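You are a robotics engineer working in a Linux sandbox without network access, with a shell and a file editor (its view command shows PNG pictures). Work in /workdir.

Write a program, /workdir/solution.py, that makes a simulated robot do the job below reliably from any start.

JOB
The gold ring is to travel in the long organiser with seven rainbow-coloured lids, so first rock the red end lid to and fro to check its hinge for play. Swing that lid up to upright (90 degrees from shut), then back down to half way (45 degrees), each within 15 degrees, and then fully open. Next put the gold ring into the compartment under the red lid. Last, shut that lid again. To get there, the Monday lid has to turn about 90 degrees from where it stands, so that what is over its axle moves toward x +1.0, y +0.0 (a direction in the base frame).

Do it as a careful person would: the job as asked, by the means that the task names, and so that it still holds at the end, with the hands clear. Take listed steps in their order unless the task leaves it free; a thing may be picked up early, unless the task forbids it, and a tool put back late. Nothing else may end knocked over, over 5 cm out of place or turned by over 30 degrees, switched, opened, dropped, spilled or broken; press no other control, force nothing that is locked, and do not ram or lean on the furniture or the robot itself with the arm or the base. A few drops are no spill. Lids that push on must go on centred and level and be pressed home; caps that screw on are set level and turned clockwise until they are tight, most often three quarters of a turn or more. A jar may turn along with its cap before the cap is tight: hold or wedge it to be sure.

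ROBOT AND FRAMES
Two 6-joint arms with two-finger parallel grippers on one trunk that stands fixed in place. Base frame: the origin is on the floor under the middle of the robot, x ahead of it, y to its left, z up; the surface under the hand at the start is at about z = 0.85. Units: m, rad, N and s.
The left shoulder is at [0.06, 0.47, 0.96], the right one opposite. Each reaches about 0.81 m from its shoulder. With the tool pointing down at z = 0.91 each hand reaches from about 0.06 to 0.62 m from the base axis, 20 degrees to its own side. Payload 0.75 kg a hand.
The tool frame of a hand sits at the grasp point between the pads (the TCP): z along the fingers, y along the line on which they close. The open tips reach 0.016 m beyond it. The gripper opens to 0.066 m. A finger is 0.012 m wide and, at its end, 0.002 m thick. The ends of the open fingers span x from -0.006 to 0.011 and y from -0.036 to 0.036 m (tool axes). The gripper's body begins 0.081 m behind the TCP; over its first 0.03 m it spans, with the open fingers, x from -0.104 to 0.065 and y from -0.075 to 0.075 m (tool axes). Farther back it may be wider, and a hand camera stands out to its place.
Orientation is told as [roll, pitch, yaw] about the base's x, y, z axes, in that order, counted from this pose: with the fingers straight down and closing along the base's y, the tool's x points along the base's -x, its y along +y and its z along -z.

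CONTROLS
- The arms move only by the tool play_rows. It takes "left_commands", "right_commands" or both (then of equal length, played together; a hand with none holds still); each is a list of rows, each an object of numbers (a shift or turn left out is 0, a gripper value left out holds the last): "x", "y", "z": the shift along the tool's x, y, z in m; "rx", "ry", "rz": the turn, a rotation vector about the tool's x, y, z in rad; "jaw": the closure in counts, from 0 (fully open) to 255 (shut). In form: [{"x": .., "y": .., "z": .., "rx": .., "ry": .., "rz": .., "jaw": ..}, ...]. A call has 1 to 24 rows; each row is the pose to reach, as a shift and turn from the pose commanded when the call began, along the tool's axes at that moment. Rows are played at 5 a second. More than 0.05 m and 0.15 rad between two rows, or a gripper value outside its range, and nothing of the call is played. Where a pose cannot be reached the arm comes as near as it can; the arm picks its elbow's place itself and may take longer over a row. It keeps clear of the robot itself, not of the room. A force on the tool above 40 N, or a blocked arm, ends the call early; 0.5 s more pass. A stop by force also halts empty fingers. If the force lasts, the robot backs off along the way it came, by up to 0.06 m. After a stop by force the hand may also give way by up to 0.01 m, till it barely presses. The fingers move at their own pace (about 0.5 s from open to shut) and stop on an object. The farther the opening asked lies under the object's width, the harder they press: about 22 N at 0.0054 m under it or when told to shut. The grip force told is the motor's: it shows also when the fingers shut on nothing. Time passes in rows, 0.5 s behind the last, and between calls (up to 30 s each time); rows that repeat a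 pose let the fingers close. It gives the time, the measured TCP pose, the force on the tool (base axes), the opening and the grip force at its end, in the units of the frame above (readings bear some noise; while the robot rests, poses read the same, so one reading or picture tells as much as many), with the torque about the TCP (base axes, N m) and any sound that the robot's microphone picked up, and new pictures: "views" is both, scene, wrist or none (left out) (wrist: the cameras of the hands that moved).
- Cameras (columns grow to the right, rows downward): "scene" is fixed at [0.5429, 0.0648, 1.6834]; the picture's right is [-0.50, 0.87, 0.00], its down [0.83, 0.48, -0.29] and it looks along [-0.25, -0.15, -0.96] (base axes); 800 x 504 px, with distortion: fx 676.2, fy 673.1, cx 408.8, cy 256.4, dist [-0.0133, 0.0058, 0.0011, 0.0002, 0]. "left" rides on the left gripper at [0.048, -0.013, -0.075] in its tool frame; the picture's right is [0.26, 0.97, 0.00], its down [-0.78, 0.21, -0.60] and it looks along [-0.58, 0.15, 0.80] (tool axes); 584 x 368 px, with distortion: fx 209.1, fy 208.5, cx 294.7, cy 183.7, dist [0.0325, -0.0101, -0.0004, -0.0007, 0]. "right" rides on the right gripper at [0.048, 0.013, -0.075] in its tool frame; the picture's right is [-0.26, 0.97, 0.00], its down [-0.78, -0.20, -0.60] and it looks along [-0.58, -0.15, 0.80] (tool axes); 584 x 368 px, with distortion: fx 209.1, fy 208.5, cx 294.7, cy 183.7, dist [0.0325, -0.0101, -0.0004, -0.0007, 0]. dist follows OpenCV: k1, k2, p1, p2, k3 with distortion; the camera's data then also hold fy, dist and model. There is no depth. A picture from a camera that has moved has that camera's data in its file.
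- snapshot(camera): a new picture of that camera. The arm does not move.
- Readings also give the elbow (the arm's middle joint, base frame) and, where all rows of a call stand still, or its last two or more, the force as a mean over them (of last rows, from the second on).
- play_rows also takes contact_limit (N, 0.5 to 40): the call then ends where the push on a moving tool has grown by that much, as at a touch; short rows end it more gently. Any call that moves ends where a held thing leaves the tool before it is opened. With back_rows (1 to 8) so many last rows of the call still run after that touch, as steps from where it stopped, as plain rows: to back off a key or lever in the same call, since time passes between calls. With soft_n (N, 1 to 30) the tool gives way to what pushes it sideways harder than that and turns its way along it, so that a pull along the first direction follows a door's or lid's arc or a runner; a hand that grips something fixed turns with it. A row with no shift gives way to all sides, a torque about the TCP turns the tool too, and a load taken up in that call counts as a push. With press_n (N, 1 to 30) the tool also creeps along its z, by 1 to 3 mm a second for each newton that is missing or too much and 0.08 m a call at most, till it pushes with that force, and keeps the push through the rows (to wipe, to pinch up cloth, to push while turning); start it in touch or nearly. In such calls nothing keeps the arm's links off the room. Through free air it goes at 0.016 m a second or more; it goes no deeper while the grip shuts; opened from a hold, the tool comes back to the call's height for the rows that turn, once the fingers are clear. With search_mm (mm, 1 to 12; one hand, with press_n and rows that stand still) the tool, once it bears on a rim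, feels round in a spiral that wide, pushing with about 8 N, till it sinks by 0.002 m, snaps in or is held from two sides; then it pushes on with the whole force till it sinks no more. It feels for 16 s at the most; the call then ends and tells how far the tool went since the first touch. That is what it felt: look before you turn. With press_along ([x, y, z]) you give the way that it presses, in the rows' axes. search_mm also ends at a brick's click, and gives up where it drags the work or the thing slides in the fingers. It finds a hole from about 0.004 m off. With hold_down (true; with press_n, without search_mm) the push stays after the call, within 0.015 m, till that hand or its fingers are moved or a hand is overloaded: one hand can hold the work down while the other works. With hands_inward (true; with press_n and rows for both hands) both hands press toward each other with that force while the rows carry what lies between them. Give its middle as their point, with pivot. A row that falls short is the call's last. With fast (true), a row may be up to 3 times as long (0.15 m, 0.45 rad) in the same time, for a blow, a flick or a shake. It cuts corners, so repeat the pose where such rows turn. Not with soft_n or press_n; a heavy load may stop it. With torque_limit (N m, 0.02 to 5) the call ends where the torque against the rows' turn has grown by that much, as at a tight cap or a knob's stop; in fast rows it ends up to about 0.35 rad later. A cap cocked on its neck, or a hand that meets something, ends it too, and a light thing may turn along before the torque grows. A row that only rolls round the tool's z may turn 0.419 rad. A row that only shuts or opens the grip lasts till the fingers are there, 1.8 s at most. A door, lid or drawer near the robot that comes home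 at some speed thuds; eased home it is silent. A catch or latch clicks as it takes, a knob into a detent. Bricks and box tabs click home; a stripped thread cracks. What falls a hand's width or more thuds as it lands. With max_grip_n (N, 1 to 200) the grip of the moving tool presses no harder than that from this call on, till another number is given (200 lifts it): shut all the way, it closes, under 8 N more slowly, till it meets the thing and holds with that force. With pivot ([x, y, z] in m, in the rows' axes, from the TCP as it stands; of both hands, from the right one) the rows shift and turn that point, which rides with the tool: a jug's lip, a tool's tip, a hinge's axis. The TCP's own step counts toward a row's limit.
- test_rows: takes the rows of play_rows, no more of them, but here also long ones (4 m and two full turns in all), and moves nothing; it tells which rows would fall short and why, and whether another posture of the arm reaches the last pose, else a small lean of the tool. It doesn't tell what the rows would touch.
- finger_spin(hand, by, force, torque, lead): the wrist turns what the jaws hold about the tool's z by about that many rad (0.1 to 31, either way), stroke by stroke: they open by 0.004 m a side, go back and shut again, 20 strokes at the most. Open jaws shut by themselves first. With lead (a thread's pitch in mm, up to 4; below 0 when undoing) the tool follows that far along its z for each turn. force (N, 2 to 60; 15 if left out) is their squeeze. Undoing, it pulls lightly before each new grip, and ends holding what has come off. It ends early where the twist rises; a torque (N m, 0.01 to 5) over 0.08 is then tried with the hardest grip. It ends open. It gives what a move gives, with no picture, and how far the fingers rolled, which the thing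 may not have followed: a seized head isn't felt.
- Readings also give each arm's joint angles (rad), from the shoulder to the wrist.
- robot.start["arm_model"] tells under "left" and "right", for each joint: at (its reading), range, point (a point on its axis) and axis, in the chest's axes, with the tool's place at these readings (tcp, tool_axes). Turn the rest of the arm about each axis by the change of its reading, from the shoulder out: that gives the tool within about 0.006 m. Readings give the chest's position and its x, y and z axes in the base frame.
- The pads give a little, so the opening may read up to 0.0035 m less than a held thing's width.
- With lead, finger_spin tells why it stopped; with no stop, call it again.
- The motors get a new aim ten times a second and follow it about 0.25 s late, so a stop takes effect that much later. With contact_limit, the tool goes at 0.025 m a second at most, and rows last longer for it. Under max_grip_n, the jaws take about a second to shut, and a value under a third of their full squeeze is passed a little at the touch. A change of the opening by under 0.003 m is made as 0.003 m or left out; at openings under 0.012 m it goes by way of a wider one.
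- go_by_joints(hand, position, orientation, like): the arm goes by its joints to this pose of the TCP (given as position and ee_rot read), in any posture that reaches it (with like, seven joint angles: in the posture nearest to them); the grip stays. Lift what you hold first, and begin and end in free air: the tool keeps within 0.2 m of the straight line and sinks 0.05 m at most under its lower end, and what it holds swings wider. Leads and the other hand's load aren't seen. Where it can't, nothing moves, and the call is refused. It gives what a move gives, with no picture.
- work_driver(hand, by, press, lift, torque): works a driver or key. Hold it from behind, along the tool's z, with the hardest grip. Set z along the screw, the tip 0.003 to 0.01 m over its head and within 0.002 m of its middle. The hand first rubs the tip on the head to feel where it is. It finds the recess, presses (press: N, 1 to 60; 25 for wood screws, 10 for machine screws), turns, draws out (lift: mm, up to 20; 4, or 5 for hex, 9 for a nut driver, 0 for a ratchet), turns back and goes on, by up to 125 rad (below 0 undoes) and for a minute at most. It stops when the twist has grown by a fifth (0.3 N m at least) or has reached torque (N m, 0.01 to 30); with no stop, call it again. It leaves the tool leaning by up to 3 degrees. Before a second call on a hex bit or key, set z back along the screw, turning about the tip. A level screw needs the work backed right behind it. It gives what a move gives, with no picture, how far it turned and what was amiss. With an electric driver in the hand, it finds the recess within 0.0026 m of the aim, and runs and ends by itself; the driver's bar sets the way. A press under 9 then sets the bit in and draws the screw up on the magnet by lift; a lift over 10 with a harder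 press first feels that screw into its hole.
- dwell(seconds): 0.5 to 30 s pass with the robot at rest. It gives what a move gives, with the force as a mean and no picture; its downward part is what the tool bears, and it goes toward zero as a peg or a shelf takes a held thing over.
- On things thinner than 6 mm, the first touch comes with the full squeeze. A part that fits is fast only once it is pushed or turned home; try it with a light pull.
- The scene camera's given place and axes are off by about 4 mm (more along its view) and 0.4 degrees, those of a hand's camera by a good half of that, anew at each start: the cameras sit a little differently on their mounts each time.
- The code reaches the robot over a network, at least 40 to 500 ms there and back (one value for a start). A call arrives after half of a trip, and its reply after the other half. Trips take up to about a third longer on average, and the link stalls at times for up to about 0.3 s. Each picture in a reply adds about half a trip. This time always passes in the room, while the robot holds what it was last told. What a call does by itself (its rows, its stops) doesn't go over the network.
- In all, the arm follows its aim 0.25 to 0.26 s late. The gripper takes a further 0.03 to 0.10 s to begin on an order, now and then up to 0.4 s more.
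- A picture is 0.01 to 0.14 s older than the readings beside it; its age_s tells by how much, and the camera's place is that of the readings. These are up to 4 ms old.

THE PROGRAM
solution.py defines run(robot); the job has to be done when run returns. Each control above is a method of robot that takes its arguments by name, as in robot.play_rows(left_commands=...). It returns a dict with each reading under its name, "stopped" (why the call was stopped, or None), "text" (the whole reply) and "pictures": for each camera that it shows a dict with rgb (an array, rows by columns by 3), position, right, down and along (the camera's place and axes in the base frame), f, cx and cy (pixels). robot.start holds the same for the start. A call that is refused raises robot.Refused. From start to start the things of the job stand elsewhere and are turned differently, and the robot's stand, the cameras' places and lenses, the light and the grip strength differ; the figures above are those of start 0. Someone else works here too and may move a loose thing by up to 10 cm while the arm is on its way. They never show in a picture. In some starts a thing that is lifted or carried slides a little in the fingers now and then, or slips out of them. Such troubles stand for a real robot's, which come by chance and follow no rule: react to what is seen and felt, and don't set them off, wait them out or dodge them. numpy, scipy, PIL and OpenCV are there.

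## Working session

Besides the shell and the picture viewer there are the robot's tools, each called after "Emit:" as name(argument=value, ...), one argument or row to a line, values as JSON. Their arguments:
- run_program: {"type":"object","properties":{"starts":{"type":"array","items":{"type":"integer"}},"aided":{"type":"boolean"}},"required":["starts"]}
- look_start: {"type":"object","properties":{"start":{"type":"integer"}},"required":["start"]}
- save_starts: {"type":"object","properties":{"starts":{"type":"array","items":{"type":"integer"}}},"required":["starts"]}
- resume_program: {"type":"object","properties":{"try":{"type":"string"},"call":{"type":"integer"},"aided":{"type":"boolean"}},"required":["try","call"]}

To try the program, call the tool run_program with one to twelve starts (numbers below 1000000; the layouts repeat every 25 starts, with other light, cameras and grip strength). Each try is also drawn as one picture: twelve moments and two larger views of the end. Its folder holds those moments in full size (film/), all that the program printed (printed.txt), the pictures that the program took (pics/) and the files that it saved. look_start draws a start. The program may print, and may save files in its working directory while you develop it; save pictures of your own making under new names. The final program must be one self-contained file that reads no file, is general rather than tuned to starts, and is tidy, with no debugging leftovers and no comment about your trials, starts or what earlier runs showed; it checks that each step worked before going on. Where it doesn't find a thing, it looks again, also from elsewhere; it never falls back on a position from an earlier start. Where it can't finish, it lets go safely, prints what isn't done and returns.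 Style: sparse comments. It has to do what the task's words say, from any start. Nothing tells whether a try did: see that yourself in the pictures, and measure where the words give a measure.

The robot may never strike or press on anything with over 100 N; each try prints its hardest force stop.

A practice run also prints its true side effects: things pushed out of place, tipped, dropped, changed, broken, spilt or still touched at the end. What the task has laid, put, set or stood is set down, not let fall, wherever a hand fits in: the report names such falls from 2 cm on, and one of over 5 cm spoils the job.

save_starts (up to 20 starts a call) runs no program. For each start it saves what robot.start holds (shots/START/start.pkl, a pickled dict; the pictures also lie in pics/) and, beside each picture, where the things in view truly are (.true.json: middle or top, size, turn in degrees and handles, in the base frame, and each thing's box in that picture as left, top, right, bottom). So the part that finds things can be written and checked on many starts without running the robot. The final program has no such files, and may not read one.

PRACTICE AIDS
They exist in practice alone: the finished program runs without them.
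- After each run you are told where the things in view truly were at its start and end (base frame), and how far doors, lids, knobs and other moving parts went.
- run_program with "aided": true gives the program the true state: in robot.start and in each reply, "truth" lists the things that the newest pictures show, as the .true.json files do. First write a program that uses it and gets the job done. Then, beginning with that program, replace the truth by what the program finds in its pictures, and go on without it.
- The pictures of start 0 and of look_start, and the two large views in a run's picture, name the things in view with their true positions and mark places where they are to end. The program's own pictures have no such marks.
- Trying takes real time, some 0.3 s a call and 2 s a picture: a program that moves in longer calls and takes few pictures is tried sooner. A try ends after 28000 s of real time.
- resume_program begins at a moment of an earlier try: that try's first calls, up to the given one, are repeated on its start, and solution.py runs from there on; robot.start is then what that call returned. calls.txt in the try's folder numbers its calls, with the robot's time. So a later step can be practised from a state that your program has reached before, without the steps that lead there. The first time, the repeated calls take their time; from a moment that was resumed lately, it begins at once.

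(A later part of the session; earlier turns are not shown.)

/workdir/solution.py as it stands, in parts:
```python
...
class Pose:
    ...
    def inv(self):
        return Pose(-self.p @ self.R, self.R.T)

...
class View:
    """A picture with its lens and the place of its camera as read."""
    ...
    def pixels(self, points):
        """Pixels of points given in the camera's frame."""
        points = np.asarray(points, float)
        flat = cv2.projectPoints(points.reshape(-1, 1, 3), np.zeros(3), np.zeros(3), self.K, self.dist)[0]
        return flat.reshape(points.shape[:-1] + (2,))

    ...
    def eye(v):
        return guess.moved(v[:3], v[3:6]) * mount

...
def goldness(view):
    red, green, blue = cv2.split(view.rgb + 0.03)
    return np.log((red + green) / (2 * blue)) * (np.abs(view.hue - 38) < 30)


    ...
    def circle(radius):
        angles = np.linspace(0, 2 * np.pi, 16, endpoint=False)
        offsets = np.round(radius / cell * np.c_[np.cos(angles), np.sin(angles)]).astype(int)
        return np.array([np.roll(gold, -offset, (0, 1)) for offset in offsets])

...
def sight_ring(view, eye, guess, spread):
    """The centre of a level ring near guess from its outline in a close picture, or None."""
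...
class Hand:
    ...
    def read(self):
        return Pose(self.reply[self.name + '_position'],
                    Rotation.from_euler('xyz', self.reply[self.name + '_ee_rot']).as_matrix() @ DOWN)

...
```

```bash
cd /workdir; cat dev/p_arm.py dev/p_hand.py dev/p_ring.py
```

```text
class Chain:
    """An arm's kinematics."""

    def __init__(self, model, chest):
        used = [i for i, axis in enumerate(model['axis']) if np.linalg.norm(axis) > 0.5]
        self.used = used
        self.rest = np.array(model['at'])[used]
        self.limits = np.array(model['range'])[used]
        self.points = chest(np.array(model['point'])[used])
        self.axes = unit(np.array(model['axis'])[used] @ chest.R.T)
        self.tool = chest * Pose(model['tcp'], Rotation.from_matrix(np.array(model['tool_axes']).T).as_matrix())

    def forward(self, q):
        turns = Rotation.from_rotvec(self.axes * (q - self.rest)[:, None]).as_matrix()
        p, R, points, axes = np.zeros(3), np.eye(3), [], []
        for point, axis, step in zip(self.points, self.axes, turns):
            points.append(p + R @ point)
            axes.append(R @ axis)
            p, R = p + R @ (point - step @ point), R @ step
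        tool = Pose(p, R) * self.tool
        return tool, np.hstack([np.cross(axes, tool.p - np.array(points)), axes]).T

    def solve(self, pose, q):
        """Joint angles for the pose, found from q on, or None."""
        for _ in range(30):
            tool, J = self.forward(q)
            error = np.r_[pose.p - tool.p, rotvec(pose.R @ tool.R.T)]
            if np.abs(error).max() < 2e-5:
                return q
            step = J.T @ np.linalg.solve(J @ J.T + 1e-5 * np.eye(6), error)
            q = np.clip(q + step * min(1, 0.4 / np.abs(step).max()), *self.limits.T)
        return None


class Hand:
    """Moves an arm by the true pose of its tool, allowing for the joints' friction."""

    def __init__(self, robot, name):
        self.robot, self.name, self.reply, self.other = robot, name, robot.start, None
        self.side = 1 if name == 'left' else -1
        self.chain = Chain(robot.start['arm_model'][name],
                           Pose(robot.start['chest position'], np.array(robot.start['chest axes']).T))
        self.command = self.read
        self.given_mount = self.mount = self.read.inv() * View(robot.start['pictures'][name]).pose
        self.fix = Pose()
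        # How far each joint's command leads it while it turns backward and forward.
        self.slack = np.array([[-3, -33, -8, -3, -8, -3], [3, 8, 10, 3, 3, 3]]) / 1000

    @property
    def read(self):
        return Pose(self.reply[self.name + '_position'],
                    Rotation.from_euler('xyz', self.reply[self.name + '_ee_rot']).as_matrix() @ DOWN)

    @property
    def pose(self):
        return self.read * self.fix

    @property
    def opening(self):
        return self.reply[self.name + '_grip_width']

    @property
    def force(self):
        return np.array(self.reply[self.name + '_force'])

    def joints(self, pose, near=None):
        if near is None:
            near = np.array(self.reply[self.name + '_joint angles'])[self.chain.used]
        q = self.chain.solve(pose, near)
        if q is None:
            raise Setback(f'the {self.name} arm cannot reach')
        return q

    def bend(self, *goals):
        """The elbow's least angle at goals reached in turn, 0 if out of reach. A stretched arm reads forces badly."""
        q, pose, least = self.chain.rest, self.chain.tool, np.pi
        for goal in goals:
            for pose in between(pose, goal * self.fix.inv(), 0.1, 0.5):
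                q = self.chain.solve(pose, q)
                if q is None:
                    return 0.0
            least = min(least, q[2] if q[4] > 0.25 and abs(q[5]) < 2.9 else 0.0)
        return least

    def play(self, commands, jaw=None):
        poses = [pose for a, b in zip([self.command] + commands, commands) for pose in between(a, b, 0.045, 0.14)]
        for first in range(0, len(poses), 24):
            rows = []
            for pose in poses[first:first + 24]:
                step = self.command.inv() * pose
                rows.append(dict(zip(('x', 'y', 'z', 'rx', 'ry', 'rz'), np.r_[step.p, rotvec(step.R)].tolist())))
                if jaw is not None:
                    rows[-1]['jaw'] = jaw
            self.reply = self.other.reply = self.robot.play_rows(**{self.name + '_commands': rows})
            self.command = pose
            if self.reply['stopped']:
                self.command, self.other.command = self.read, self.other.read
                raise Setback(f'the {self.name} arm was stopped')

    def grip(self, opening):
        self.play([self.command] * 3, jaw=round(255 * (1 - opening / FULL_OPENING)))

    def move(self, *goals, step=0.02):
        path = [self.read]
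        for goal in goals:
            path += between(path[-1], goal * self.fix.inv(), step, 6 * step)
        q = self.joints(self.read)
        lead = self.joints(self.command) - q
        anchor, way, commands = q, np.zeros(6), []
        for pose in path[1:]:
            last, q = q, self.joints(pose, q)
            turning = np.abs(q - anchor) > 0.001
            way = np.where(turning, np.sign(q - anchor), way)
            anchor = np.where(turning, q, anchor)
            before, lead = lead, np.select([way < 0, way > 0], self.slack, lead)
            if np.abs(lead - before)[1] > 0.01:
                commands.append(self.chain.forward(last + lead)[0])
            commands.append(self.chain.forward(q + lead)[0])
        self.play(commands)
        return way

    def settle(self, goal, within=0.0012):
        """Goes to a pose in free air as exactly as the arm can, learning its slack."""
        for _ in range(4):
            way = self.move(goal)
            lead = self.joints(self.command) - self.joints(self.read)
            self.slack += 0.6 * (lead - self.slack) * np.array([way < 0, way > 0])
            if np.linalg.norm(self.pose.p - goal.p) < within:
                break

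    def shove(self, rise, bias=np.zeros(3)):
        """Moves the command up or down against something, easing off any sideways force."""
        self.play([self.command.moved(rise * Z + 0.0001 * (self.force + bias) * [1, 1, 0])])

    def bear_down(self, spot):
        """Presses harder on a spot. The soft arm stretches under the load, so the command draws back."""
        outward = unit((spot - self.chain.points[0]) * [1, 1, 0])
        self.play([self.command.moved(0.6 * (spot - self.pose(TIP)) * [1, 1, 0] - 0.007 * (Z + 0.25 * outward))])

    def lower(self, goal):
        """Sinks to a pose, or until the fingers rest on something."""
        self.move(goal, step=0.004)
        for _ in range(4):
            if self.pose.p[2] < goal.p[2] + 0.001 or self.force[2] > 11:
                break
            self.shove(-0.003)

    def park(self):
        rest = Pose([0.25, 0.29 * self.side, COUNTER_Z + 0.21], DOWN)
        if np.linalg.norm(self.pose.p - rest.p) > 0.03:
            back = self.pose.moved(-0.025 * self.pose.R[:, 2])
            self.move(back, back.moved(max(0.001, COUNTER_Z + 0.12 - back.p[2]) * Z), rest, step=0.03)

    def view(self):
        view = View(self.robot.snapshot(camera=self.name)['pictures'][self.name])
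        view.read = view.pose * self.given_mount.inv()
        if self.mount is self.given_mount:
            self.mount = find_mount(view, self.mount, self.opening) or self.mount
        return view
def goldness(view):
    red, green, blue = cv2.split(view.rgb + 0.03)
    return np.log((red + green) / (2 * blue)) * (np.abs(view.hue - 38) < 30)


def level_grid(xs, ys, z):
    return np.stack(np.broadcast_arrays(xs[:, None], ys[None], z), -1)


def gold_in_compartment(view, eye):
    opening = eye.inv()(level_grid(np.linspace(-0.04, -0.005, 36), np.linspace(-0.011, 0.012, 24), 0.0))
    gold = sample(goldness(view), view.pixels(opening))
    return np.percentile(gold, 90) - np.median(gold) > 0.05


def find_ring(view, eye):
    """The best ring-shaped gold trace on the counter within the arms' reach: (place, strength)."""
    cell = 0.0007
    plane = level_grid(np.arange(0.18, 0.72, cell), np.arange(-0.34, 0.34, cell), COUNTER_Z + RING_HEIGHT / 2)
    seen = eye.inv()(plane)
    pixels = view.pixels(seen)
    shown = (seen[..., 2] > 0.02) & (pixels > 0).all(2) & (pixels < view.dark.shape[::-1]).all(2)
    gold = cv2.GaussianBlur(sample(goldness(view), pixels) * shown, (0, 0), 1.0)

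    def circle(radius):
        angles = np.linspace(0, 2 * np.pi, 16, endpoint=False)
        offsets = np.round(radius / cell * np.c_[np.cos(angles), np.sin(angles)]).astype(int)
        return np.array([np.roll(gold, -offset, (0, 1)) for offset in offsets])

    band = circle(RING_RADIUS - 0.0008) - np.maximum(circle(RING_RADIUS + 0.005), circle(RING_RADIUS - 0.006))
    strength = np.sort(band, 0)[2:10].mean(0)
    best = np.unravel_index(strength.argmax(), strength.shape)
    return plane[best], strength[best]


RING_POINTS = np.array([[radius * np.cos(a), radius * np.sin(a), z] for a in np.linspace(0, 2 * np.pi, 48)
                        for radius, z in ((RING_RADIUS, 0), (RING_RADIUS - 0.0007, 0.0027), (RING_RADIUS - 0.0007, -0.0027))])


def sight_ring(view, eye, guess, spread):
    """The centre of a level ring near guess from its outline in a close picture, or None."""
    def model(centre):
        return view.pixels(eye.inv()(RING_POINTS + centre))

    mask = cv2.morphologyEx((goldness(view) > 0.3).astype(np.uint8), cv2.MORPH_CLOSE, np.ones((3, 3), np.uint8))
    count, labels, stats, centres = cv2.connectedComponentsWithStats(mask)
    near_robot = cv2.dilate(cv2.morphologyEx(view.dark.astype(np.uint8), cv2.MORPH_OPEN, np.ones((5, 5), np.uint8)),
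                            np.ones((7, 7), np.uint8))
    angles = np.linspace(0, 2 * np.pi, 32, endpoint=False)
    normals = np.c_[np.cos(angles), np.sin(angles)]
    best, least = None, 1.0
    for i in np.flatnonzero(stats[1:, cv2.CC_STAT_AREA] > 40) + 1:
        ray = view.rays(centres[i])[0] @ eye.R.T
        start = eye.p + ray * (guess[2] - eye.p[2]) / min(ray[2], -0.05) - guess
        if np.linalg.norm(start) > 3 * spread[0] + RING_RADIUS:
            continue
        hull = cv2.convexHull(cv2.findNonZero((labels == i).astype(np.uint8)))
        points, _ = outline(view, cv2.fillConvexPoly(np.zeros(mask.shape, np.uint8), hull, 1))
        if len(points) < 30:
            continue
        extremes = points[(points @ normals.T).argmax(0)]
        free = near_robot[extremes[:, 1].astype(int), extremes[:, 0].astype(int)] == 0
        if free.sum() < 14:
            continue

        def gaps(v):
            return ((extremes * normals).sum(1) - (model(guess + v) @ normals.T).max(0))[free] - 0.6

        v = robust_fit(gaps, robust_fit(gaps, start, spread, 3.0), spread, 0.7)
        misfit = np.percentile(np.abs(gaps(v)), 70) + 0.1 * (v[2] / spread[2]) ** 2
        if misfit < least:
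            best, least = guess + v, misfit
            sight_ring.debug = misfit, extremes[free], model(best)
    return best
```

```bash
cd /workdir; cat dev/p_vision.py; cat dev/x_debug.py; cat dev/lg.sh dev/sm.py
```

```text
class View:
    """A picture with its lens and the place of its camera as read."""

    def __init__(self, picture):
        axes = np.array([picture['right'], picture['down'], picture['along']]).T
        self.pose = Pose(picture['position'], Rotation.from_matrix(axes).as_matrix())
        self.f = picture['f']
        self.K = np.array([[self.f, 0, picture['cx']], [0, picture.get('fy', self.f), picture['cy']], [0, 0, 1]])
        self.dist = np.array(picture.get('dist', np.zeros(5)), float)
        rgb = picture['rgb'].astype(np.float32)
        top, low = rgb.max(2), rgb.min(2)
        pale = (top > 0.6 * np.percentile(top, 90)) & (top - low < 0.35 * top)
        white = np.median(rgb[pale], 0) if pale.any() else np.full(3, 180.0)
        self.rgb = cv2.GaussianBlur(rgb / white.astype(np.float32), (0, 0), 0.6)
        self.hue, self.sat, self.value = cv2.split(cv2.cvtColor(self.rgb, cv2.COLOR_RGB2HSV))
        self.dark = (self.value < 0.42) & (self.sat * self.value < 0.09)

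    def pixels(self, points):
        """Pixels of points given in the camera's frame."""
        points = np.asarray(points, float)
        flat = cv2.projectPoints(points.reshape(-1, 1, 3), np.zeros(3), np.zeros(3), self.K, self.dist)[0]
        return flat.reshape(points.shape[:-1] + (2,))

    def rays(self, pixels):
        flat = cv2.undistortPoints(np.asarray(pixels, float).reshape(-1, 1, 2), self.K, self.dist)[:, 0]
        return unit(np.c_[flat, np.ones(len(flat))])


def sample(image, pixels):
    pixels = np.asarray(pixels, np.float32)
    grid = pixels.reshape(-1, 1, 2) if pixels.ndim == 2 else pixels
    out = cv2.remap(image, grid[..., 0], grid[..., 1], cv2.INTER_LINEAR, borderMode=cv2.BORDER_REPLICATE)
    return out[:, 0] if pixels.ndim == 2 else out


def outline(view, mask):
    """Sub-pixel outline of a blob, without the parts on the picture's edge, and what lies outside it."""
    contour = max(cv2.findContours(mask.astype(np.uint8), cv2.RETR_EXTERNAL, cv2.CHAIN_APPROX_NONE)[0], key=len)
    points = contour[:, 0].astype(float)
    tangent = np.roll(points, -2, 0) - np.roll(points, 2, 0)
    normal = np.c_[-tangent[:, 1], tangent[:, 0]] / np.maximum(np.linalg.norm(tangent, axis=1), 1e-6)[:, None]
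    steps = np.arange(-2.0, 3.01, 0.5)
    profile = sample(view.rgb, points[:, None] + steps[None, :, None] * normal[:, None])
    inner, outer = profile[:, 0], profile[:, -1]
    share = np.einsum('nsc,nc->ns', profile - outer[:, None], inner - outer)
    share /= np.maximum(((inner - outer) ** 2).sum(1), 1e-6)[:, None]
    points = points + normal * (steps[0] - 0.25 + 0.5 * share.clip(0, 1).sum(1))[:, None]
    size = np.array(mask.shape[::-1])
    keep = ((points > 3) & (points < size - 4)).all(1)
    return points[keep], outer[keep]


def lid_blobs(view):
    """Patches that have the colour of a lid: (lid number, mask)."""
    blobs = []
    for k, hue in enumerate(LID_HUES):
        off = np.abs((view.hue - hue + 180) % 360 - 180)
        mask = (off < LID_HUE_SPAN[k]) & (view.sat > LID_MIN_SAT[k]) & (view.sat * view.value > 0.11)
        mask = cv2.morphologyEx(mask.astype(np.uint8), cv2.MORPH_OPEN, np.ones((3, 3), np.uint8))
        count, labels, stats, _ = cv2.connectedComponentsWithStats(mask)
        blobs += [(k, labels == i) for i in range(1, count) if stats[i, cv2.CC_STAT_AREA] >= 25]
    return blobs


LID_CORNERS = np.array(list(itertools.product((-0.0524, -0.001), (-0.016, 0.016), (0.0012, 0.003))))
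BLOCK_EDGES = np.array([(i, j) for i in range(8) for j in range(i) if bin(i ^ j).count('1') == 1])


def outside_blocks(eye, rays, blocks):
    """How far (rad) each ray from eye passes outside the silhouette of each eight-cornered block."""
    corners = blocks - eye
    normals = unit(np.cross(corners[:, BLOCK_EDGES[:, 0]], corners[:, BLOCK_EDGES[:, 1]]))
    sides = np.einsum('kec,kvc->kev', normals, corners)
    on_rim = (sides.max(2) < 1e-9) | (sides.min(2) > -1e-9)
    normals = normals * -np.sign(sides.sum(2))[..., None]
    return np.where(on_rim, (rays @ normals.reshape(-1, 3).T).reshape(-1, len(blocks), 12), -1).max(2)


def lid_gaps(eye, rays, lids, angle):
    """How far (rad) each ray passes outside the visible part of its lid; all in the box frame."""
    blocks = LID_CORNERS[None] - np.arange(7)[:, None, None] * LID_PITCH * Y
    # The shut lids' side faces lie in shadow, so they are tucked out of sight.
    blocks[:, ::2, 1] -= 0.6 * LID_CORNERS[::2, 1]
    blocks[0] = LID_CORNERS @ turn(Y, angle).T
    outside = outside_blocks(eye, rays, blocks)
    nearness = np.abs(eye[1] + np.arange(7) * LID_PITCH)
    hidden = np.where(nearness[None] < nearness[lids][:, None], -outside, -1).max(1)
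    return np.maximum(outside[np.arange(len(lids)), lids], hidden)


def finger_block(opening, side):
    """The corners of a finger's last 25 mm in the tool frame."""
    tip = itertools.product((-0.0012, 0.0085), (0.0, 0.0017), [TIP_Z])
    back = itertools.product((-0.0091, 0.0138), (0.0018, 0.0117), [TIP_Z - 0.025])
    corners = np.array([c for pair in zip(back, tip) for c in pair])
    return (corners + opening / 2 * Y) * [1, side, 1]


def finger_points(opening):
    """Points along both fingers' last 50 mm in the tool frame."""
    corners = np.vstack([finger_block(opening, side) for side in (-1, 1)])
    return np.linspace(corners[1::2], 2 * corners[::2] - corners[1::2], 40).reshape(-1, 3)


def gripper_points(opening):
    """Points along the whole fingers and on the gripper's body in the tool frame."""
    fingers = finger_points(opening)
    shanks = np.linspace(fingers[-8:], fingers[-8:] - 0.047 * Z, 12).reshape(-1, 3)
    body = list(itertools.product(np.linspace(-0.104, 0.065, 9), np.linspace(-0.075, 0.075, 9), (-0.081, -0.111)))
    return np.vstack([fingers, shanks, [(x, y, z) for x, y, z in body if abs(x) < 0.03 or abs(y) < 0.04]])


def distance(points, low, high):
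    """The least distance of points from an upright block, below zero inside it."""
    beyond = np.maximum(low - points, points - high)
    return (np.linalg.norm(beyond.clip(0), axis=1) + beyond.max(1).clip(None, 0)).min()


def find_mount(view, mount, opening):
    """The hand camera's true place on the tool, from the fingertips in its picture, or None."""
    dark = cv2.morphologyEx(view.dark.astype(np.uint8), cv2.MORPH_OPEN, np.ones((3, 3), np.uint8))
    labels = cv2.connectedComponents(dark)[1]
    fingers = []
    for side in (-1, 1):
        tip, body = view.pixels(mount.inv()([[TIP_X, side * (opening / 2 + 0.001), TIP_Z],
                                             [0.005, side * (opening / 2 + 0.005), 0]]))
        label = labels[int(body[1]), int(body[0])]
        if label == 0:
            return None
        points, beyond = outline(view, labels == label)
        points = points[(np.linalg.norm(points - tip, axis=1) < 28) & (beyond.min(1) > 0.5)]
        if len(points) < 50:
            return None
        fingers.append((view.rays(points) @ mount.R.T, finger_block(opening, side)[None]))

    def gaps(shift):
        return np.concatenate([view.f * outside_blocks(mount.p + shift, rays, block)[:, 0] for rays, block in fingers])

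    fit = least_squares(gaps, np.zeros(3), loss='soft_l1', f_scale=0.5, x_scale=0.001)
    return mount.moved(fit.x) if np.percentile(np.abs(fit.fun), 80) < 0.6 else None


def blob_rays(view, mask, count=40):
    pick = np.linspace(0, len(rows) - 1, count).astype(int)
    return view.rays(np.c_[columns[pick], rows[pick]])


def edge_rays(view, blobs):
    """Rays along the lids' own edges, leaving out where the robot hides them."""
    rays, lids = [np.zeros((0, 3))], [np.zeros(0, int)]
    near_robot = cv2.dilate(cv2.morphologyEx(view.dark.astype(np.uint8), cv2.MORPH_OPEN, np.ones((4, 4), np.uint8)),
                            np.ones((7, 7), np.uint8))
    for k, mask in blobs:
        hull = cv2.convexHull(cv2.findNonZero(mask.astype(np.uint8)))
        points, _ = outline(view, cv2.fillConvexPoly(np.zeros(mask.shape, np.uint8), hull, 1))
        points = points[near_robot[points[:, 1].astype(int), points[:, 0].astype(int)] == 0]
        points = points[::max(1, len(points) // 90)]
        if len(points):
            rays.append(view.rays(points))
            lids.append(np.full(len(points), k))
    return np.vstack(rays), np.concatenate(lids)


def blobs_on_lids(view, blobs, eye, angle, slack):
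    kept = []
    for k, mask in blobs:
        rays = blob_rays(view, mask) @ eye.R.T
        if np.mean(lid_gaps(eye.p, rays, np.full(len(rays), k), angle) < slack) > 0.7:
            kept.append((k, mask))
    return kept


def find_box(view, camera):
    """The box's pose from a picture of the whole counter, or None."""
    blobs = lid_blobs(view)
    top = COUNTER_Z + BOX_HEIGHT + LID_THICK
    spots = []
    for k, mask in blobs:
        rays = blob_rays(view, mask, 200) @ camera.R.T
        reach = (top - camera.p[2]) / rays[:, 2]
        share = mask.sum() * (reach.mean() / view.f) ** 2 / (LID_LENGTH * LID_WIDTH)
        if 0.4 < share < 1.4:
            spots.append((k, (camera.p + rays * reach[:, None]).mean(0)))
    best, most = None, 2
    for (i, a), (j, b) in itertools.combinations(spots, 2):
        if i == j or abs(np.linalg.norm(a - b) - (j - i) * LID_PITCH) > 0.006:
            continue
        along = unit(a - b)
        first = a + i * LID_PITCH * along
        support = len({k for k, c in spots if np.linalg.norm(first - k * LID_PITCH * along - c) < 0.007})
        if support + 0.01 * (j - i) > most and support >= 3:
            back = np.cross(along, Z)
            most = support + 0.01 * (j - i)
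            best = Pose(first + LID_LENGTH / 2 * back - LID_THICK * Z, np.array([back, along, Z]).T)
    if best is None:
        return None
    blobs = blobs_on_lids(view, [b for b in blobs if b[0] > 0], best.inv() * camera, 0, 0.01)
    rays, lids = edge_rays(view, blobs)
    if len(rays) < 40:
        return None

    def gaps(v):
        eye = best.moved([v[0], v[1], 0], v[2] * Z).inv() * camera
        return view.f * lid_gaps(eye.p, rays @ eye.R.T, lids, 0)

    v = least_squares(gaps, np.zeros(3), loss='soft_l1', f_scale=0.7, x_scale=[0.001, 0.001, 0.01]).x
    return best.moved([v[0], v[1], 0], v[2] * Z)


def lid_angle(view, blobs, eye):
    """The red lid's opening in degrees that fits the red patches best, or None."""
    red = np.zeros(view.dark.shape, bool)
    for _, mask in blobs:
        red |= mask
    rows, columns = np.mgrid[0:red.shape[0]:2, 0:red.shape[1]:2].reshape(2, -1)
    rays = view.rays(np.c_[columns, rows]) @ eye.R.T
    near = np.linalg.norm(np.cross(rays, eye.p), axis=1) < LID_LENGTH + 0.008
    near &= (rays @ eye.p < 0) & ~view.dark[rows, columns]
    rays, is_red = rays[near], red[rows, columns][near]
    if is_red.sum() < 4:
        return None
    angles = np.arange(-2, 126, 2.0)
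    scores = []
    for angle in angles:
        frame = turn(Y, angle)
        start, way = eye.p @ frame, rays @ frame
        with np.errstate(divide='ignore', invalid='ignore'):
            a, b = (LID_CORNERS[0] - start) / way, (LID_CORNERS[-1] - start) / way
        hit = np.minimum(a, b).max(1) < np.maximum(a, b).min(1)
        scores.append((hit & is_red).sum() / (hit | is_red).sum())
    return angles[np.argmax(scores)] if max(scores) > 0.3 else None


def robust_fit(gaps, start, spread, scale):
    """Fits unknowns that are about spread from zero to gaps in pixels, of which some are strays."""
    def residuals(step):
        gap = gaps(start + step * spread) / scale
        return np.r_[np.sign(gap) * np.sqrt(np.log1p(gap ** 2)) * scale, 2 * (start / spread + step)]

    return start + spread * least_squares(residuals, np.zeros(len(start)), max_nfev=25).x


def locate_tool(view, guess, mount, doubt):
    """The tool's pose in the box frame and the red lid's angle (None if unseen), or None.

    doubt: how far the guess may be off sideways and upward (m), in tilt and in yaw (degrees).
    """
    everything = lid_blobs(view)
    red, shut = [b for b in everything if b[0] == 0], [b for b in everything if b[0] > 0]
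    spread = np.r_[doubt[0], doubt[0], doubt[1], np.radians([doubt[2], doubt[2], doubt[3], 30])]

    def eye(v):
        return guess.moved(v[:3], v[3:6]) * mount

    v = np.zeros(7)
    blobs = blobs_on_lids(view, shut, eye(v), 0, 0.08 + 15 * doubt[0])
    if len({k for k, _ in blobs}) < 2:
        return None
    rays = np.vstack([blob_rays(view, mask, 20) for _, mask in blobs])
    lids = np.repeat([k for k, _ in blobs], 20)
    weights = np.repeat([min(mask.sum(), 300) for _, mask in blobs], 20)

    def overlap(v):
        gaps = lid_gaps(eye(v).p, rays @ eye(v).R.T, lids, 0).clip(0)
        return weights @ np.exp(-(gaps / 0.03) ** 2) * (1 - np.linalg.norm(v))

    shifts = np.arange(-2.5 * doubt[0], 2.51 * doubt[0], 0.004)
    v = max((np.r_[a, b, v[2:]] for a in shifts for b in shifts), key=overlap)
    angle = None
    for slack, scale in ((0.06, 3.0), (0.015, 1.0), (0.015, 0.5)):
        blobs = blobs_on_lids(view, shut, eye(v), 0, slack)
        if scale < 3:
            angle = lid_angle(view, red, eye(v)) if angle is None else angle
        if angle is not None:
            blobs += blobs_on_lids(view, red, eye(v), angle + np.degrees(v[6]), 0.04)
        rays, lids = edge_rays(view, blobs)
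        if len(rays) < 50:
            return None

        def gaps(v):
            camera = eye(v)
            return view.f * lid_gaps(camera.p, rays @ camera.R.T, lids, (angle or 0) + np.degrees(v[6])) - EDGE_BIAS

        v = robust_fit(gaps, v, spread, scale)
    good = np.mean(np.abs(gaps(v)) < 1.0)
    locate_tool.debug = good, rays, lids, v
    if good < 0.45 or len(set(lids)) < (2 if doubt[2] < 2 else 3):
        return None
    return guess.moved(v[:3], v[3:6]), angle + np.degrees(v[6]) if (lids == 0).sum() > 15 else None
import pickle, sys, traceback
np.set_printoptions(precision=1, suppress=True, linewidth=200)
_LOG=open('log.txt','w'); _PICS=[]; _S={'n':0,'snap':None}
def _log(*a): print('[%d]'%_S['n'],*a,file=_LOG,flush=True)
def _truth(r,name):
    for x in r.get('truth') or []:
        if x['name']==name: return x
def _tr():
    r=_S['snap']; t=_truth(r,'Monday lid'); o=_truth(r,'weekly pill organiser'); g=_truth(r,'gold ring')
    return 'T '+' '.join(str(x) for x in (t and t['now'], t and t['pivot'], o and (o['yaw'],o['tilt']), g and (g['centre'],g['tilt'])) if x is not None) if r.get('truth') else ''
class _Robot:
    def __init__(s,r): s.r=r; s.start=r.start; s.Refused=r.Refused
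    def snapshot(s,**k):
        _S['n']+=1; _S['snap']=r=s.r.snapshot(**k); return r
    def play_rows(s,**k):
        _S['n']+=1; r=s.r.play_rows(**k)
        for l in r['text'].split('\n'):
            if not l.startswith(('left','right','time','chest')) and l.strip(): _log('  said',l[:160])
        return r
    def __getattr__(s,n): return getattr(s.r,n)
def _wrap(owner,name,after=None,before=None):
    f=owner[name] if isinstance(owner,dict) else getattr(owner,name)
    def g(*a,**k):
        if before: before(*a,**k)
        r=f(*a,**k)
        if after: after(r,*a,**k)
        return r
    g.raw=f
    if isinstance(owner,dict): owner[name]=g
    else: setattr(owner,name,g)
def _pic():
    return next(iter(_S['snap']['pictures'].values()))
def _loc(r,view,guess,mount,doubt):
    _PICS.append(dict(n=_S['n'],kind='box',pic=_pic(),guess=(guess.p,guess.R),mount=(mount.p,mount.R),doubt=doubt,res=r and ((r[0].p,r[0].R),r[1]),truth=_S['snap'].get('truth')))
    if r is None: _log('look FAILED',_tr())
    else: _log('look d',(r[0].p-guess.p)*1e3,np.degrees(rotvec(r[0].R@guess.R.T)),'ang',r[1] and round(r[1],1),'good %.2f'%getattr(locate_tool,'debug',[0])[0],_tr())
def _sight(r,view,eye,guess,spread,*a):
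    _PICS.append(dict(n=_S['n'],kind='ring',pic=_pic(),eye=(eye.p,eye.R),guess=guess,spread=spread,res=r,truth=_S['snap'].get('truth')))
    _log('ring',None if r is None else (r*1e3,'d',(r-guess)*1e3,round(getattr(sight_ring,'debug',[0])[0],2)),_tr())
_wrap(globals(),'locate_tool',_loc); _wrap(globals(),'sight_ring',_sight)
_wrap(globals(),'find_ring',lambda r,*a,**k:_log('find_ring',r and (r[0]*1e3,round(float(r[1]),2)),_tr()))
_wrap(globals(),'gold_in_compartment',lambda r,*a:_log('find_ring in well?',r,_tr()))
def _mv(r,h,*g,**k):
    _log('  ',h.name[0],'move err',(h.pose.p-g[-1].p)*1e3,'F',h.force,'el %.2f'%h.reply[h.name+'_joint angles'][3])
_wrap(Hand,'move',_mv)
_wrap(Hand,'shove',lambda r,h,*a:_log('  ',h.name[0],'shove',h.pose.p*1e3,'F',h.force))
_wrap(Hand,'bear_down',lambda r,h,s:_log('  ',h.name[0],'shove down',(h.pose(TIP)-s)*1e3,'F',h.force))
_wrap(Hand,'grip',lambda r,h,o:_log('  ',h.name[0],'grip %.1f -> %.1f'%(o*1e3,h.opening*1e3)))
for _n in ('survey','unlatch','lift_tab','swing','take_ring','put_ring','draw_down','shift_ring','shut','press'):
    _wrap(Job,_n,before=lambda j,*a,_n=_n,**k:_log('==',_n,[x.name if isinstance(x,Hand) else x for x in a if isinstance(x,(int,float,Hand))]))
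_wrap(Setback,'__init__',lambda r,e,m:_log('!! SETBACK',m))
_wrap(Job,'best_grasp',lambda r,j,ring,*a:_log('plan',*((r[0].name,'take',r[1][:,2]*100,'put',r[2][:,2]*100) if r else ('none',)),'ring in box',j.box.inv()(ring)*1e3))
_run=run
def run(robot):
    try: _run(_Robot(robot))
    except Exception as e:
        _log(traceback.format_exc()); print('EXC',repr(e))
    finally: pickle.dump(_PICS,open('looks.pkl','wb'))
#!/bin/bash
# lg.sh RUN [grep -v pattern]
grep -v -E "${2:-move err|shove}" /workdir/runs/$1*/log.txt | cut -c1-${3:-190}
import sys,re,glob,os
for d in sorted(glob.glob(f'/workdir/runs/{sys.argv[1]}_*'),key=lambda d:int(d.split('start')[1])):
    L=open(d+'/log.txt').read().split('\n'); out=[]; sec=''; pop=0; el=9; Fm=0; sw=[]; last=None; first=None; ring=None; home=0; plan=''
    for i,l in enumerate(L):
        m=re.search(r'== (\w+) (.*)',l)
        if m:
            sec=m[1]+(m[2] if m[1]=='press' else '')
            if m[1]=='swing': sw.append(None)
        m=re.search(r'F \[(.*?)\]',l)
        if m:
            F=[float(x) for x in m[1].split()]; Fm=max(Fm,sum(f*f for f in F)**.5)
            if sec=='lift_tab': pop=max(pop,-F[2])
            if sec.startswith('press') and '34' in sec: home=max(home,F[2]); hh=sec[7]
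        m=re.search(r'el ([\d.]+)',l)
        if m: el=min(el,float(m[1]))
        m=re.search(r'T (-?[\d.]+) \[(.*?)\]',l)
        if m:
            p=[float(x) for x in m[2].split(',')]; first=first or p; last=p
            if sec=='swing' and 'look' in l and ' == ' not in l: sw[-1]=float(m[1])
            if sec=='lift_tab' and 'look' in l and float(m[1])>1 and not out: out.append('pop%.0f'%float(m[1]))
            r=re.search(r'\(\[(.*?)\], (\d+)\)',l.split(' T ')[-1])
            if r: ring=[float(x) for x in r[1].split(',')]
        elif sec=='swing' and 'look d' in l: sw[-1]='m'+re.search(r'ang (\S+)',l)[1]
        if 'plan' in l: plan+=l.split()[2][0]
        if 'SETBACK' in l or 'FAILED' in l or 'Error' in l or 'ring None' in l or ('said' in l and 'click' not in l): out.append(l[:70].split(' T ')[0])
    dd='' if not first else 'drag(%.0f,%.0f)'%((last[0]-first[0])*1e3,(last[1]-first[1])*1e3)
    rr='' if not ring else 'ring(%.0f,%.0f,%.0f)'%((ring[0]-last[0]+.0225)*1e3,(ring[1]-last[1])*1e3,ring[2]*1e3)
    print(d.split('start')[1],plan,'popF %.0f homeF %.0f%s Fmax %.0f el %.2f'%(pop,home,hh if home else '',Fm,el),sw,dd,rr,'clicks',sum('click' in l for l in L),out,open(d+'/printed.txt').read().strip().split('\n')[-1])
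```

```bash
cd /workdir; python3 dev/sm.py 024; dev/lg.sh 024_start142 | head -80
```

```text
116 ll popF 19 homeF 18l Fmax 32 el 1.12 [85.1, 42.0, 120.0] drag(-1,5) ring(3,-4,856) clicks 1 ['pop56'] Done.
122 ll popF 16 homeF 13l Fmax 32 el 1.06 [93.1, 45.5, 120.0] drag(4,3) ring(2,-4,856) clicks 1 ['pop44'] Done.
138 rr popF 16 homeF 15r Fmax 30 el 1.11 [90.4, 45.8, 120.0] drag(-3,6) ring(2,1,856) clicks 1 ['pop57'] Done.
142 lll popF 14 homeF 15l Fmax 35 el 0.96 [86.8, 43.8, 120.0] drag(0,2) ring(1,-3,856) clicks 1 ['pop47', '[73] ring None', '[73] !! SETBACK the ring is not where it was'] Done.
200 ll popF 19 homeF 18l Fmax 29 el 1.09 [91.0, 47.0, 120.0] drag(-1,0) ring(2,-3,856) clicks 1 ['pop57'] Done.
201 ll popF 20 homeF 15l Fmax 34 el 1.00 [93.5, 45.5, 120.0] drag(7,-8) ring(3,-3,856) clicks 1 ['pop64'] Done.
202 rr popF 24 homeF 19r Fmax 30 el 0.96 [89.4, 44.7, 120.0] drag(-7,9) ring(1,-1,856) clicks 1 ['pop75'] Done.
203 rr popF 24 homeF 24r Fmax 33 el 1.11 [None, 42.8, 120.0] drag(6,5) ring(1,1,856) clicks 1 ['pop83'] Done.
[2] == survey []
[6] find_ring (array([520.9, 137.4, 853. ]), 0.23) T -0.0 [0.554, 0.014, 0.874] (-90.0, 0) ([0.523, 0.136, 0.853], 0)
[6] plan left take [  8.9 -33.  -94. ] put [ 19.9 -61.1 -76.6] ring in box [-30.6 122.1 -21. ]
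[6] == unlatch []
[8] look d [-0.5 -0.7  6.5] [ 1.5  1.  -0.2] ang -0.1 good 0.91 T -0.0 [0.554, 0.014, 0.874] (-90.0, 0) ([0.523, 0.136, 0.853], 0)
[8] == press ['right', 25]
[9]    r grip 0.0 -> 0.0
[18]    l grip 66.0 -> 66.0
[20] look d [3.8 6.2 7.1] [-3.5  1.9  1.2] ang 0.7 good 0.73 T -0.0 [0.554, 0.015, 0.874] (-90.0, 0) ([0.523, 0.136, 0.853], 0)
[20] == lift_tab ['left']
[24] look d [ 2.7 -1.7  0.8] [0.2 0.8 0.5] ang 0.1 good 0.65 T -0.0 [0.554, 0.015, 0.874] (-90.0, 0) ([0.523, 0.136, 0.853], 0)
[42] look d [-0.4  0.1  0.3] [0.2 0.1 0.1] ang 46.8 good 0.75 T 47.1 [0.554, 0.014, 0.874] (-90.0, 0) ([0.523, 0.136, 0.853], 0)
[45]    r grip 0.0 -> 0.0
[47] look d [-1.4 -3.7 -1.2] [-0.5  1.9 -1.3] ang 47.1 good 0.94 T 47.1 [0.554, 0.014, 0.874] (-90.0, 0) ([0.523, 0.136, 0.853], 0)
[47] == swing [1, 88, 6]
[53] look d [ 0.4 -0.4 -0.1] [ 0.   0.3 -0.1] ang 86.7 good 0.87 T 86.8 [0.554, 0.015, 0.874] (-90.0, 0) ([0.523, 0.136, 0.853], 0)
[53] == swing [-1, 45, 7]
[59] look d [ 1.5 -1.   0.4] [ 0.3 -0.4 -0.7] ang 43.7 good 0.89 T 43.8 [0.552, 0.016, 0.874] (-90.0, 0) ([0.523, 0.136, 0.853], 0)
[60]    r grip 0.0 -> 0.0
[62] look d [-0.5 -0.6 -0.7] [ 0.4 -0.2  0.1] ang 43.7 good 0.90 T 43.8 [0.552, 0.016, 0.874] (-90.0, 0) ([0.523, 0.136, 0.853], 0)
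[62] == swing [1, 120, 4]
[68] look d [-1.2 -0.7 -0.1] [-0.3  0.5  0.8] ang 117.7 good 0.92 T 120.0 [0.554, 0.017, 0.874] (-90.0, 0) ([0.523, 0.136, 0.853], 0)
[70] find_ring in well? False T 120.0 [0.554, 0.017, 0.874] (-90.0, 0) ([0.523, 0.136, 0.853], 0)
[70] find_ring (array([520.9, 137.4, 853. ]), 0.23) T 120.0 [0.554, 0.017, 0.874] (-90.0, 0) ([0.523, 0.136, 0.853], 0)
[70] plan left take [  8.9 -33.  -94. ] put [ 19.9 -61.1 -76.6] ring in box [-31.5 119.  -21. ]
[70] == take_ring ['left']
[72]    l grip 38.0 -> 38.0
[73] ring None T 120.0 [0.554, 0.017, 0.874] (-90.0, 0) ([0.523, 0.136, 0.853], 0)
[73] !! SETBACK the ring is not where it was
[73] == survey []
[77] find_ring in well? False T 120.0 [0.554, 0.017, 0.874] (-90.0, 0) ([0.523, 0.136, 0.853], 0)
[77] find_ring (array([520.9, 137.4, 853. ]), 0.23) T 120.0 [0.554, 0.017, 0.874] (-90.0, 0) ([0.523, 0.136, 0.853], 0)
[77] plan left take [  8.9 -33.  -94. ] put [ 19.9 -61.1 -76.6] ring in box [-31.5 119.  -21. ]
[77] == take_ring ['left']
[80]    l grip 38.0 -> 38.0
[81] ring (array([533.8, 139.1, 852. ]), 'd', array([12.9,  1.7, -1. ]), np.float64(0.53)) T 120.0 [0.554, 0.017, 0.874] (-90.0, 0) ([0.523, 0.136, 0.853], 0)
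[83] ring (array([531.4, 137.6, 851.9]), 'd', array([-2.4, -1.5, -0.1]), np.float64(0.17)) T 120.0 [0.554, 0.017, 0.874] (-90.0, 0) ([0.523, 0.136, 0.853], 0)
[85] ring (array([529.7, 137.4, 852.3]), 'd', array([-1.7, -0.2,  0.4]), np.float64(0.18)) T 120.0 [0.554, 0.017, 0.874] (-90.0, 0) ([0.523, 0.136, 0.853], 0)
[87]    l grip 0.0 -> 20.8
[88] == put_ring ['left']
[91] look d [-5.4  0.4  3. ] [-1.8  1.6 -1.5] ang 114.7 good 0.78 T 120.0 [0.554, 0.017, 0.874] (-90.0, 0) ([0.51, 0.04, 0.894], 19)
[93] look d [ 0.7  1.3 -1.6] [-0.4  0.7 -0.1] ang 119.2 good 0.73 T 120.0 [0.554, 0.017, 0.874] (-90.0, 0) ([0.53, 0.017, 0.884], 17)
[99]    l grip 25.0 -> 25.0
[100]    l grip 10.0 -> 9.9
[104] find_ring in well? True T 120.0 [0.551, 0.018, 0.874] (-89.0, 0) ([0.531, 0.014, 0.856], 0)
[104] == shut []
[104] == draw_down [6]
[105]    l grip 66.0 -> 66.0
[107] look d [3.6 6.3 1.5] [ 0.7  1.5 -0. ] ang 120.9 good 0.74 T 120.0 [0.551, 0.018, 0.874] (-89.0, 0) ([0.531, 0.014, 0.856], 0)
[113] look d [ 2.4 -1.1  0.2] [ 0.2 -0.2 -0.2] ang 8.3 good 0.72 T 4.5 [0.55, 0.018, 0.874] (-89.0, 0) ([0.53, 0.014, 0.856], 0)
[113] == press ['left', 34]
[114]    l grip 0.0 -> 0.0
[117]   said heard: click
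[121]    r grip 0.0 -> 0.0
[123] look d [-3.9 -5.2  0.5] [ 0.1 -0.7  0.9] ang 0.1 good 0.91 T -0.0 [0.554, 0.016, 0.874] (-90.0, 0) ([0.533, 0.013, 0.856], 0)
```

```bash
cd /workdir; cat > dev/s1.py <<'E'
import sys,pickle,glob,numpy as np,cv2
sys.path.insert(0,'/workdir')
src=open('/workdir/solution.py').read().split('import pickle, sys, traceback')[0]
exec(src)
d=glob.glob(f'/workdir/runs/{sys.argv[1]}*')[0]
P=[p for p in pickle.load(open(d+'/looks.pkl','rb')) if p['kind']=='ring']
ims=[]
for p in P:
    v=View(p['pic']); eye=Pose(*p['eye'])
    im=np.ascontiguousarray(p['pic']['rgb'][...,::-1]).copy()
    m=goldness(v)>0.3
    im2=im.copy(); im2[m]=(0,0,255)
    px=v.pixels(eye.inv()(p['guess'][None]))[0]
    cv2.circle(im2,tuple(int(x) for x in px),3,(255,0,0),-1)
    print(p['n'],p['res'],p['guess'],p['spread'])
    ims.append(np.hstack([im,im2]))
cv2.imwrite('/workdir/pics/v.png',np.vstack(ims[:2]))
E
python3 dev/s1.py 024_start142
```

```text
73 None [0.5209 0.1374 0.853 ] [0.012 0.012 0.006]
81 [0.53380541 0.13912161 0.85195148] [0.5209 0.1374 0.853 ] [0.012 0.012 0.006]
83 [0.53138858 0.137643   0.85185691] [0.53380541 0.13912161 0.85195148] [0.005  0.005  0.0025]
85 [0.52972784 0.13740182 0.85225606] [0.53138858 0.137643   0.85185691] [0.004 0.004 0.002]
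```

View /workdir/pics/v.png

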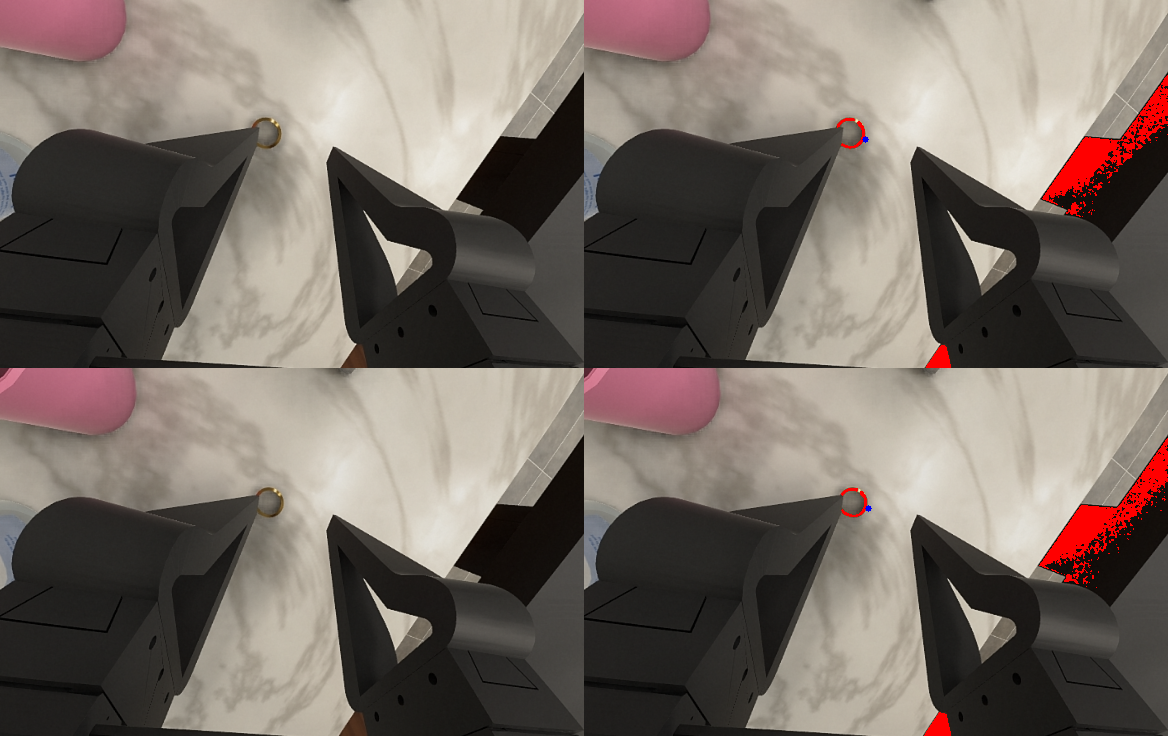

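```bash
cd /workdir; cat > dev/s2.py <<'E'
import sys,pickle,glob,numpy as np,cv2
src=open('/workdir/solution.py').read().split('import pickle, sys, traceback')[0]
src=src.replace("        if free.sum() < 14:","        print('   free',free.sum(),len(points),start)\n        if free.sum() < 14:").replace("        if misfit < least:","        print('   misfit',misfit,v)\n        if misfit < least:")
exec(src)
d=glob.glob(f'/workdir/runs/{sys.argv[1]}*')[0]
P=[p for p in pickle.load(open(d+'/looks.pkl','rb')) if p['kind']=='ring']
ims=[]
for p in P:
    v=View(p['pic']); eye=Pose(*p['eye'])
    print(p['n'],sight_ring(v,eye,p['guess'],p['spread']))
    px=v.pixels(eye.inv()(p['guess'][None]))[0].astype(int)
    im=np.ascontiguousarray(p['pic']['rgb'][...,::-1]).copy()
    im2=im.copy(); im2[goldness(v)>0.3]=(0,0,255)
    im3=im.copy(); im3[v.dark]=(255,0,0)
    ims.append(np.hstack([cv2.resize(i[px[1]-40:px[1]+40,px[0]-50:px[0]+50],None,fx=3,fy=3,interpolation=cv2.INTER_NEAREST) for i in (im,im2,im3)]))
cv2.imwrite('/workdir/pics/v.png',np.vstack(ims[:2]))
E
python3 dev/s2.py 024_start142; grep -h " ring " runs/02[234]*/log.txt | grep -v -E "plan|SETBACK|find" | sed -E 's/.*d., array\(\[(.*)\]\), np.float64\((.*)\)\).*/\1 \2/' | awk 'NR%3==1' | head -40
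```

```text
   free 20 38 [ 0.0194558  -0.00432552  0.        ]
   misfit 8.603266235321533 [ 0.01267592  0.00191268 -0.0005778 ]
   free 23 67 [0.0065481  0.00166972 0.        ]
   misfit 1.0863732803000334 [ 0.01259998  0.00179575 -0.00100605]
73 None
   free 22 35 [ 0.01909045 -0.00510096  0.        ]
   misfit 9.549122545264211 [ 0.01279675  0.00179045 -0.00072722]
   free 22 65 [0.00779607 0.00255549 0.        ]
   misfit 0.5320273235000926 [ 0.01290541  0.00172161 -0.00104852]
81 [0.53380541 0.13912161 0.85195148]
   free 31 95 [-0.00227025 -0.00142695  0.        ]
   misfit 0.1681178409343188 [-2.41683156e-03 -1.47860917e-03 -9.45681111e-05]
83 [0.53138858 0.137643   0.85185691]
   free 32 109 [-2.20926032e-03 -5.06132684e-05  0.00000000e+00]
   misfit 0.18129635176921954 [-0.00166073 -0.00024118  0.00039915]
85 [0.52972784 0.13740182 0.85225606]
 6. , -0.6, -0.9 0.35
0.9, 9.6, 0.5 0.27
 -7.2, -15.7,  -4.6 0.5
-10.8,  -1. ,  -3.1 0.44
 9.3, 16.5,  0.2 0.22
 6.6,  0.1, -3.9 0.41
 0.1, 13. ,  0.5 0.37
 0.4,  6.5, -1.9 0.4
-0.7,  1.3, -0.8 0.38
 0.9,  3.6, -1.5 0.28
 0.9,  7.4, -1.6 0.49
-12.3,  11. ,  -1.  0.24
 5.4,  1. , -2.1 0.23
 4.2,  6.9, -1.8 0.24
15.5,  3.2,  1.2 0.32
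-2.6,  1. , -0.6 0.18
 -7.7, -10.5,   0.9 0.24
-1.1,  3.3, -1.8 0.18
-0.4,  6. ,  0.3 0.2
-0.3, -0.9,  0.1 0.21
 1.3,  7.1, -1.2 0.59
 1.4,  5. , -1.  0.32
-6.5,  2.2, -2.8 0.44
12.1,  1.7, -1.2 0.17
 4.2,  7. , -1.3 0.23
-2.2,  3.2, -1.9 0.25
-6.2,  2.2, -2.4 0.43
[73] ring None T 120.0 [0.554, 0.017, 0.874] (-90.0, 0) ([0.523, 0.136, 0.853], 0)
-1.7, -0.2,  0.4 0.18
0.5, 0.3, 0.4 0.22
 1.4, -0. ,  0.2 0.13
0.5, 0.4, 0.3 0.31
-0.6,  0.6, -0.3 0.57
```

```bash
cd /workdir; cat > dev/s3.py <<'E'
import sys,pickle,glob,numpy as np,cv2
src=open('/workdir/solution.py').read().split('import pickle, sys, traceback')[0]
G={}
for k in (3,5,7):
    g={}; exec(src.replace("cv2.MORPH_CLOSE, np.ones((3, 3), np.uint8))","cv2.MORPH_CLOSE, np.ones((%d, %d), np.uint8))"%(k,k)),g); G[k]=g
rows=[]
for d in sorted(glob.glob('/workdir/runs/02[234]*')):
    try: P=[p for p in pickle.load(open(d+'/looks.pkl','rb')) if p['kind']=='ring']
    except Exception as e: continue
    for p in P:
        out=[]
        for k,g in G.items():
            v=g['View'](p['pic']); eye=g['Pose'](*p['eye'])
            r=g['sight_ring'](v,eye,p['guess'],p['spread'])
            out.append((None,9) if r is None else (r,g['sight_ring'].debug[0]))
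        rows.append([o[1] for o in out])
        if any(o[0] is None for o in out) or max(np.linalg.norm(o[0]-out[0][0]) for o in out)>0.0005: print(d,p['n'],out)
rows=np.array(rows); print(len(rows),np.percentile(rows,[50,90,97,100],axis=0))
E
python3 dev/s3.py
```

```text
/workdir/runs/024_start142 73 [(None, 9), (array([0.5335094 , 0.13920261, 0.85202748]), np.float64(0.6441953816725634)), (array([0.5335094 , 0.13920261, 0.85202748]), np.float64(0.6441951206040951))]
97 [[0.31890516 0.31630035 0.31630035]
 [0.6491057  0.6445452  0.64454511]
 [0.89794093 0.83524239 0.8352425 ]
 [9.         0.95134321 0.95134321]]
```

```bash
cd /workdir; cat > dev/s4.py <<'E'
import sys,pickle,glob,numpy as np,cv2
src=open('/workdir/solution.py').read().split('import pickle, sys, traceback')[0]
src=src.replace("cv2.MORPH_CLOSE, np.ones((3, 3), np.uint8))","cv2.MORPH_CLOSE, np.ones((5, 5), np.uint8))").replace("        if misfit < least:","        C.append((misfit,v))\n        if misfit < least:")
C=[]; exec(src)
for d in sorted(glob.glob('/workdir/runs/0[12][0-9]*')):
    try: P=[p for p in pickle.load(open(d+'/looks.pkl','rb')) if p['kind']=='ring']
    except Exception as e: continue
    for p in P:
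        C.clear()
        try: r=sight_ring(View(p['pic']),Pose(*p['eye']),p['guess'],p['spread'])
        except Exception as e: print(d,'exc',e); continue
        if len(C)!=1 or C[0][0]>0.75: print(d[-14:],p['n'],p['spread'][0],[(round(float(m),2),(v*1e3).round(1).tolist()) for m,v in C])
E
python3 dev/s4.py
```

```text
uns/018_start0 79 0.006 [(0.8, [-1.1, 0.4, -0.9])]
uns/018_start0 82 0.004 [(1.41, [-0.4, 0.3, -0.5])]
ns/019_start18 265 0.004 []
ns/019_start18 274 0.012 [(45.42, [27.0, -68.0, 7.9])]
ns/019_start18 280 0.012 [(43.98, [27.1, -67.0, 8.1])]
ns/019_start18 286 0.012 [(43.04, [27.2, -66.9, 8.1])]
uns/021_start6 71 0.004 [(1.23, [0.5, 0.1, -0.6])]
uns/021_start6 84 0.004 [(1.81, [0.6, 0.6, -0.6])]
ns/022_start12 71 0.005 [(0.95, [5.0, -0.7, -1.4])]
ns/022_start12 74 0.004 [(0.89, [3.7, -0.0, -0.8])]
uns/022_start6 15 0.004 [(0.95, [0.9, -0.2, -0.7])]
uns/022_start7 81 0.004 [(0.78, [-0.4, 2.1, -0.0])]
s/023_start131 13 0.005 [(0.78, [0.7, -1.0, -0.4])]
s/023_start131 16 0.004 [(0.83, [1.5, -0.0, -0.2])]
s/024_start142 73 0.012 [(8.6, [12.7, 1.9, -0.6]), (0.64, [12.6, 1.8, -1.0])]
```

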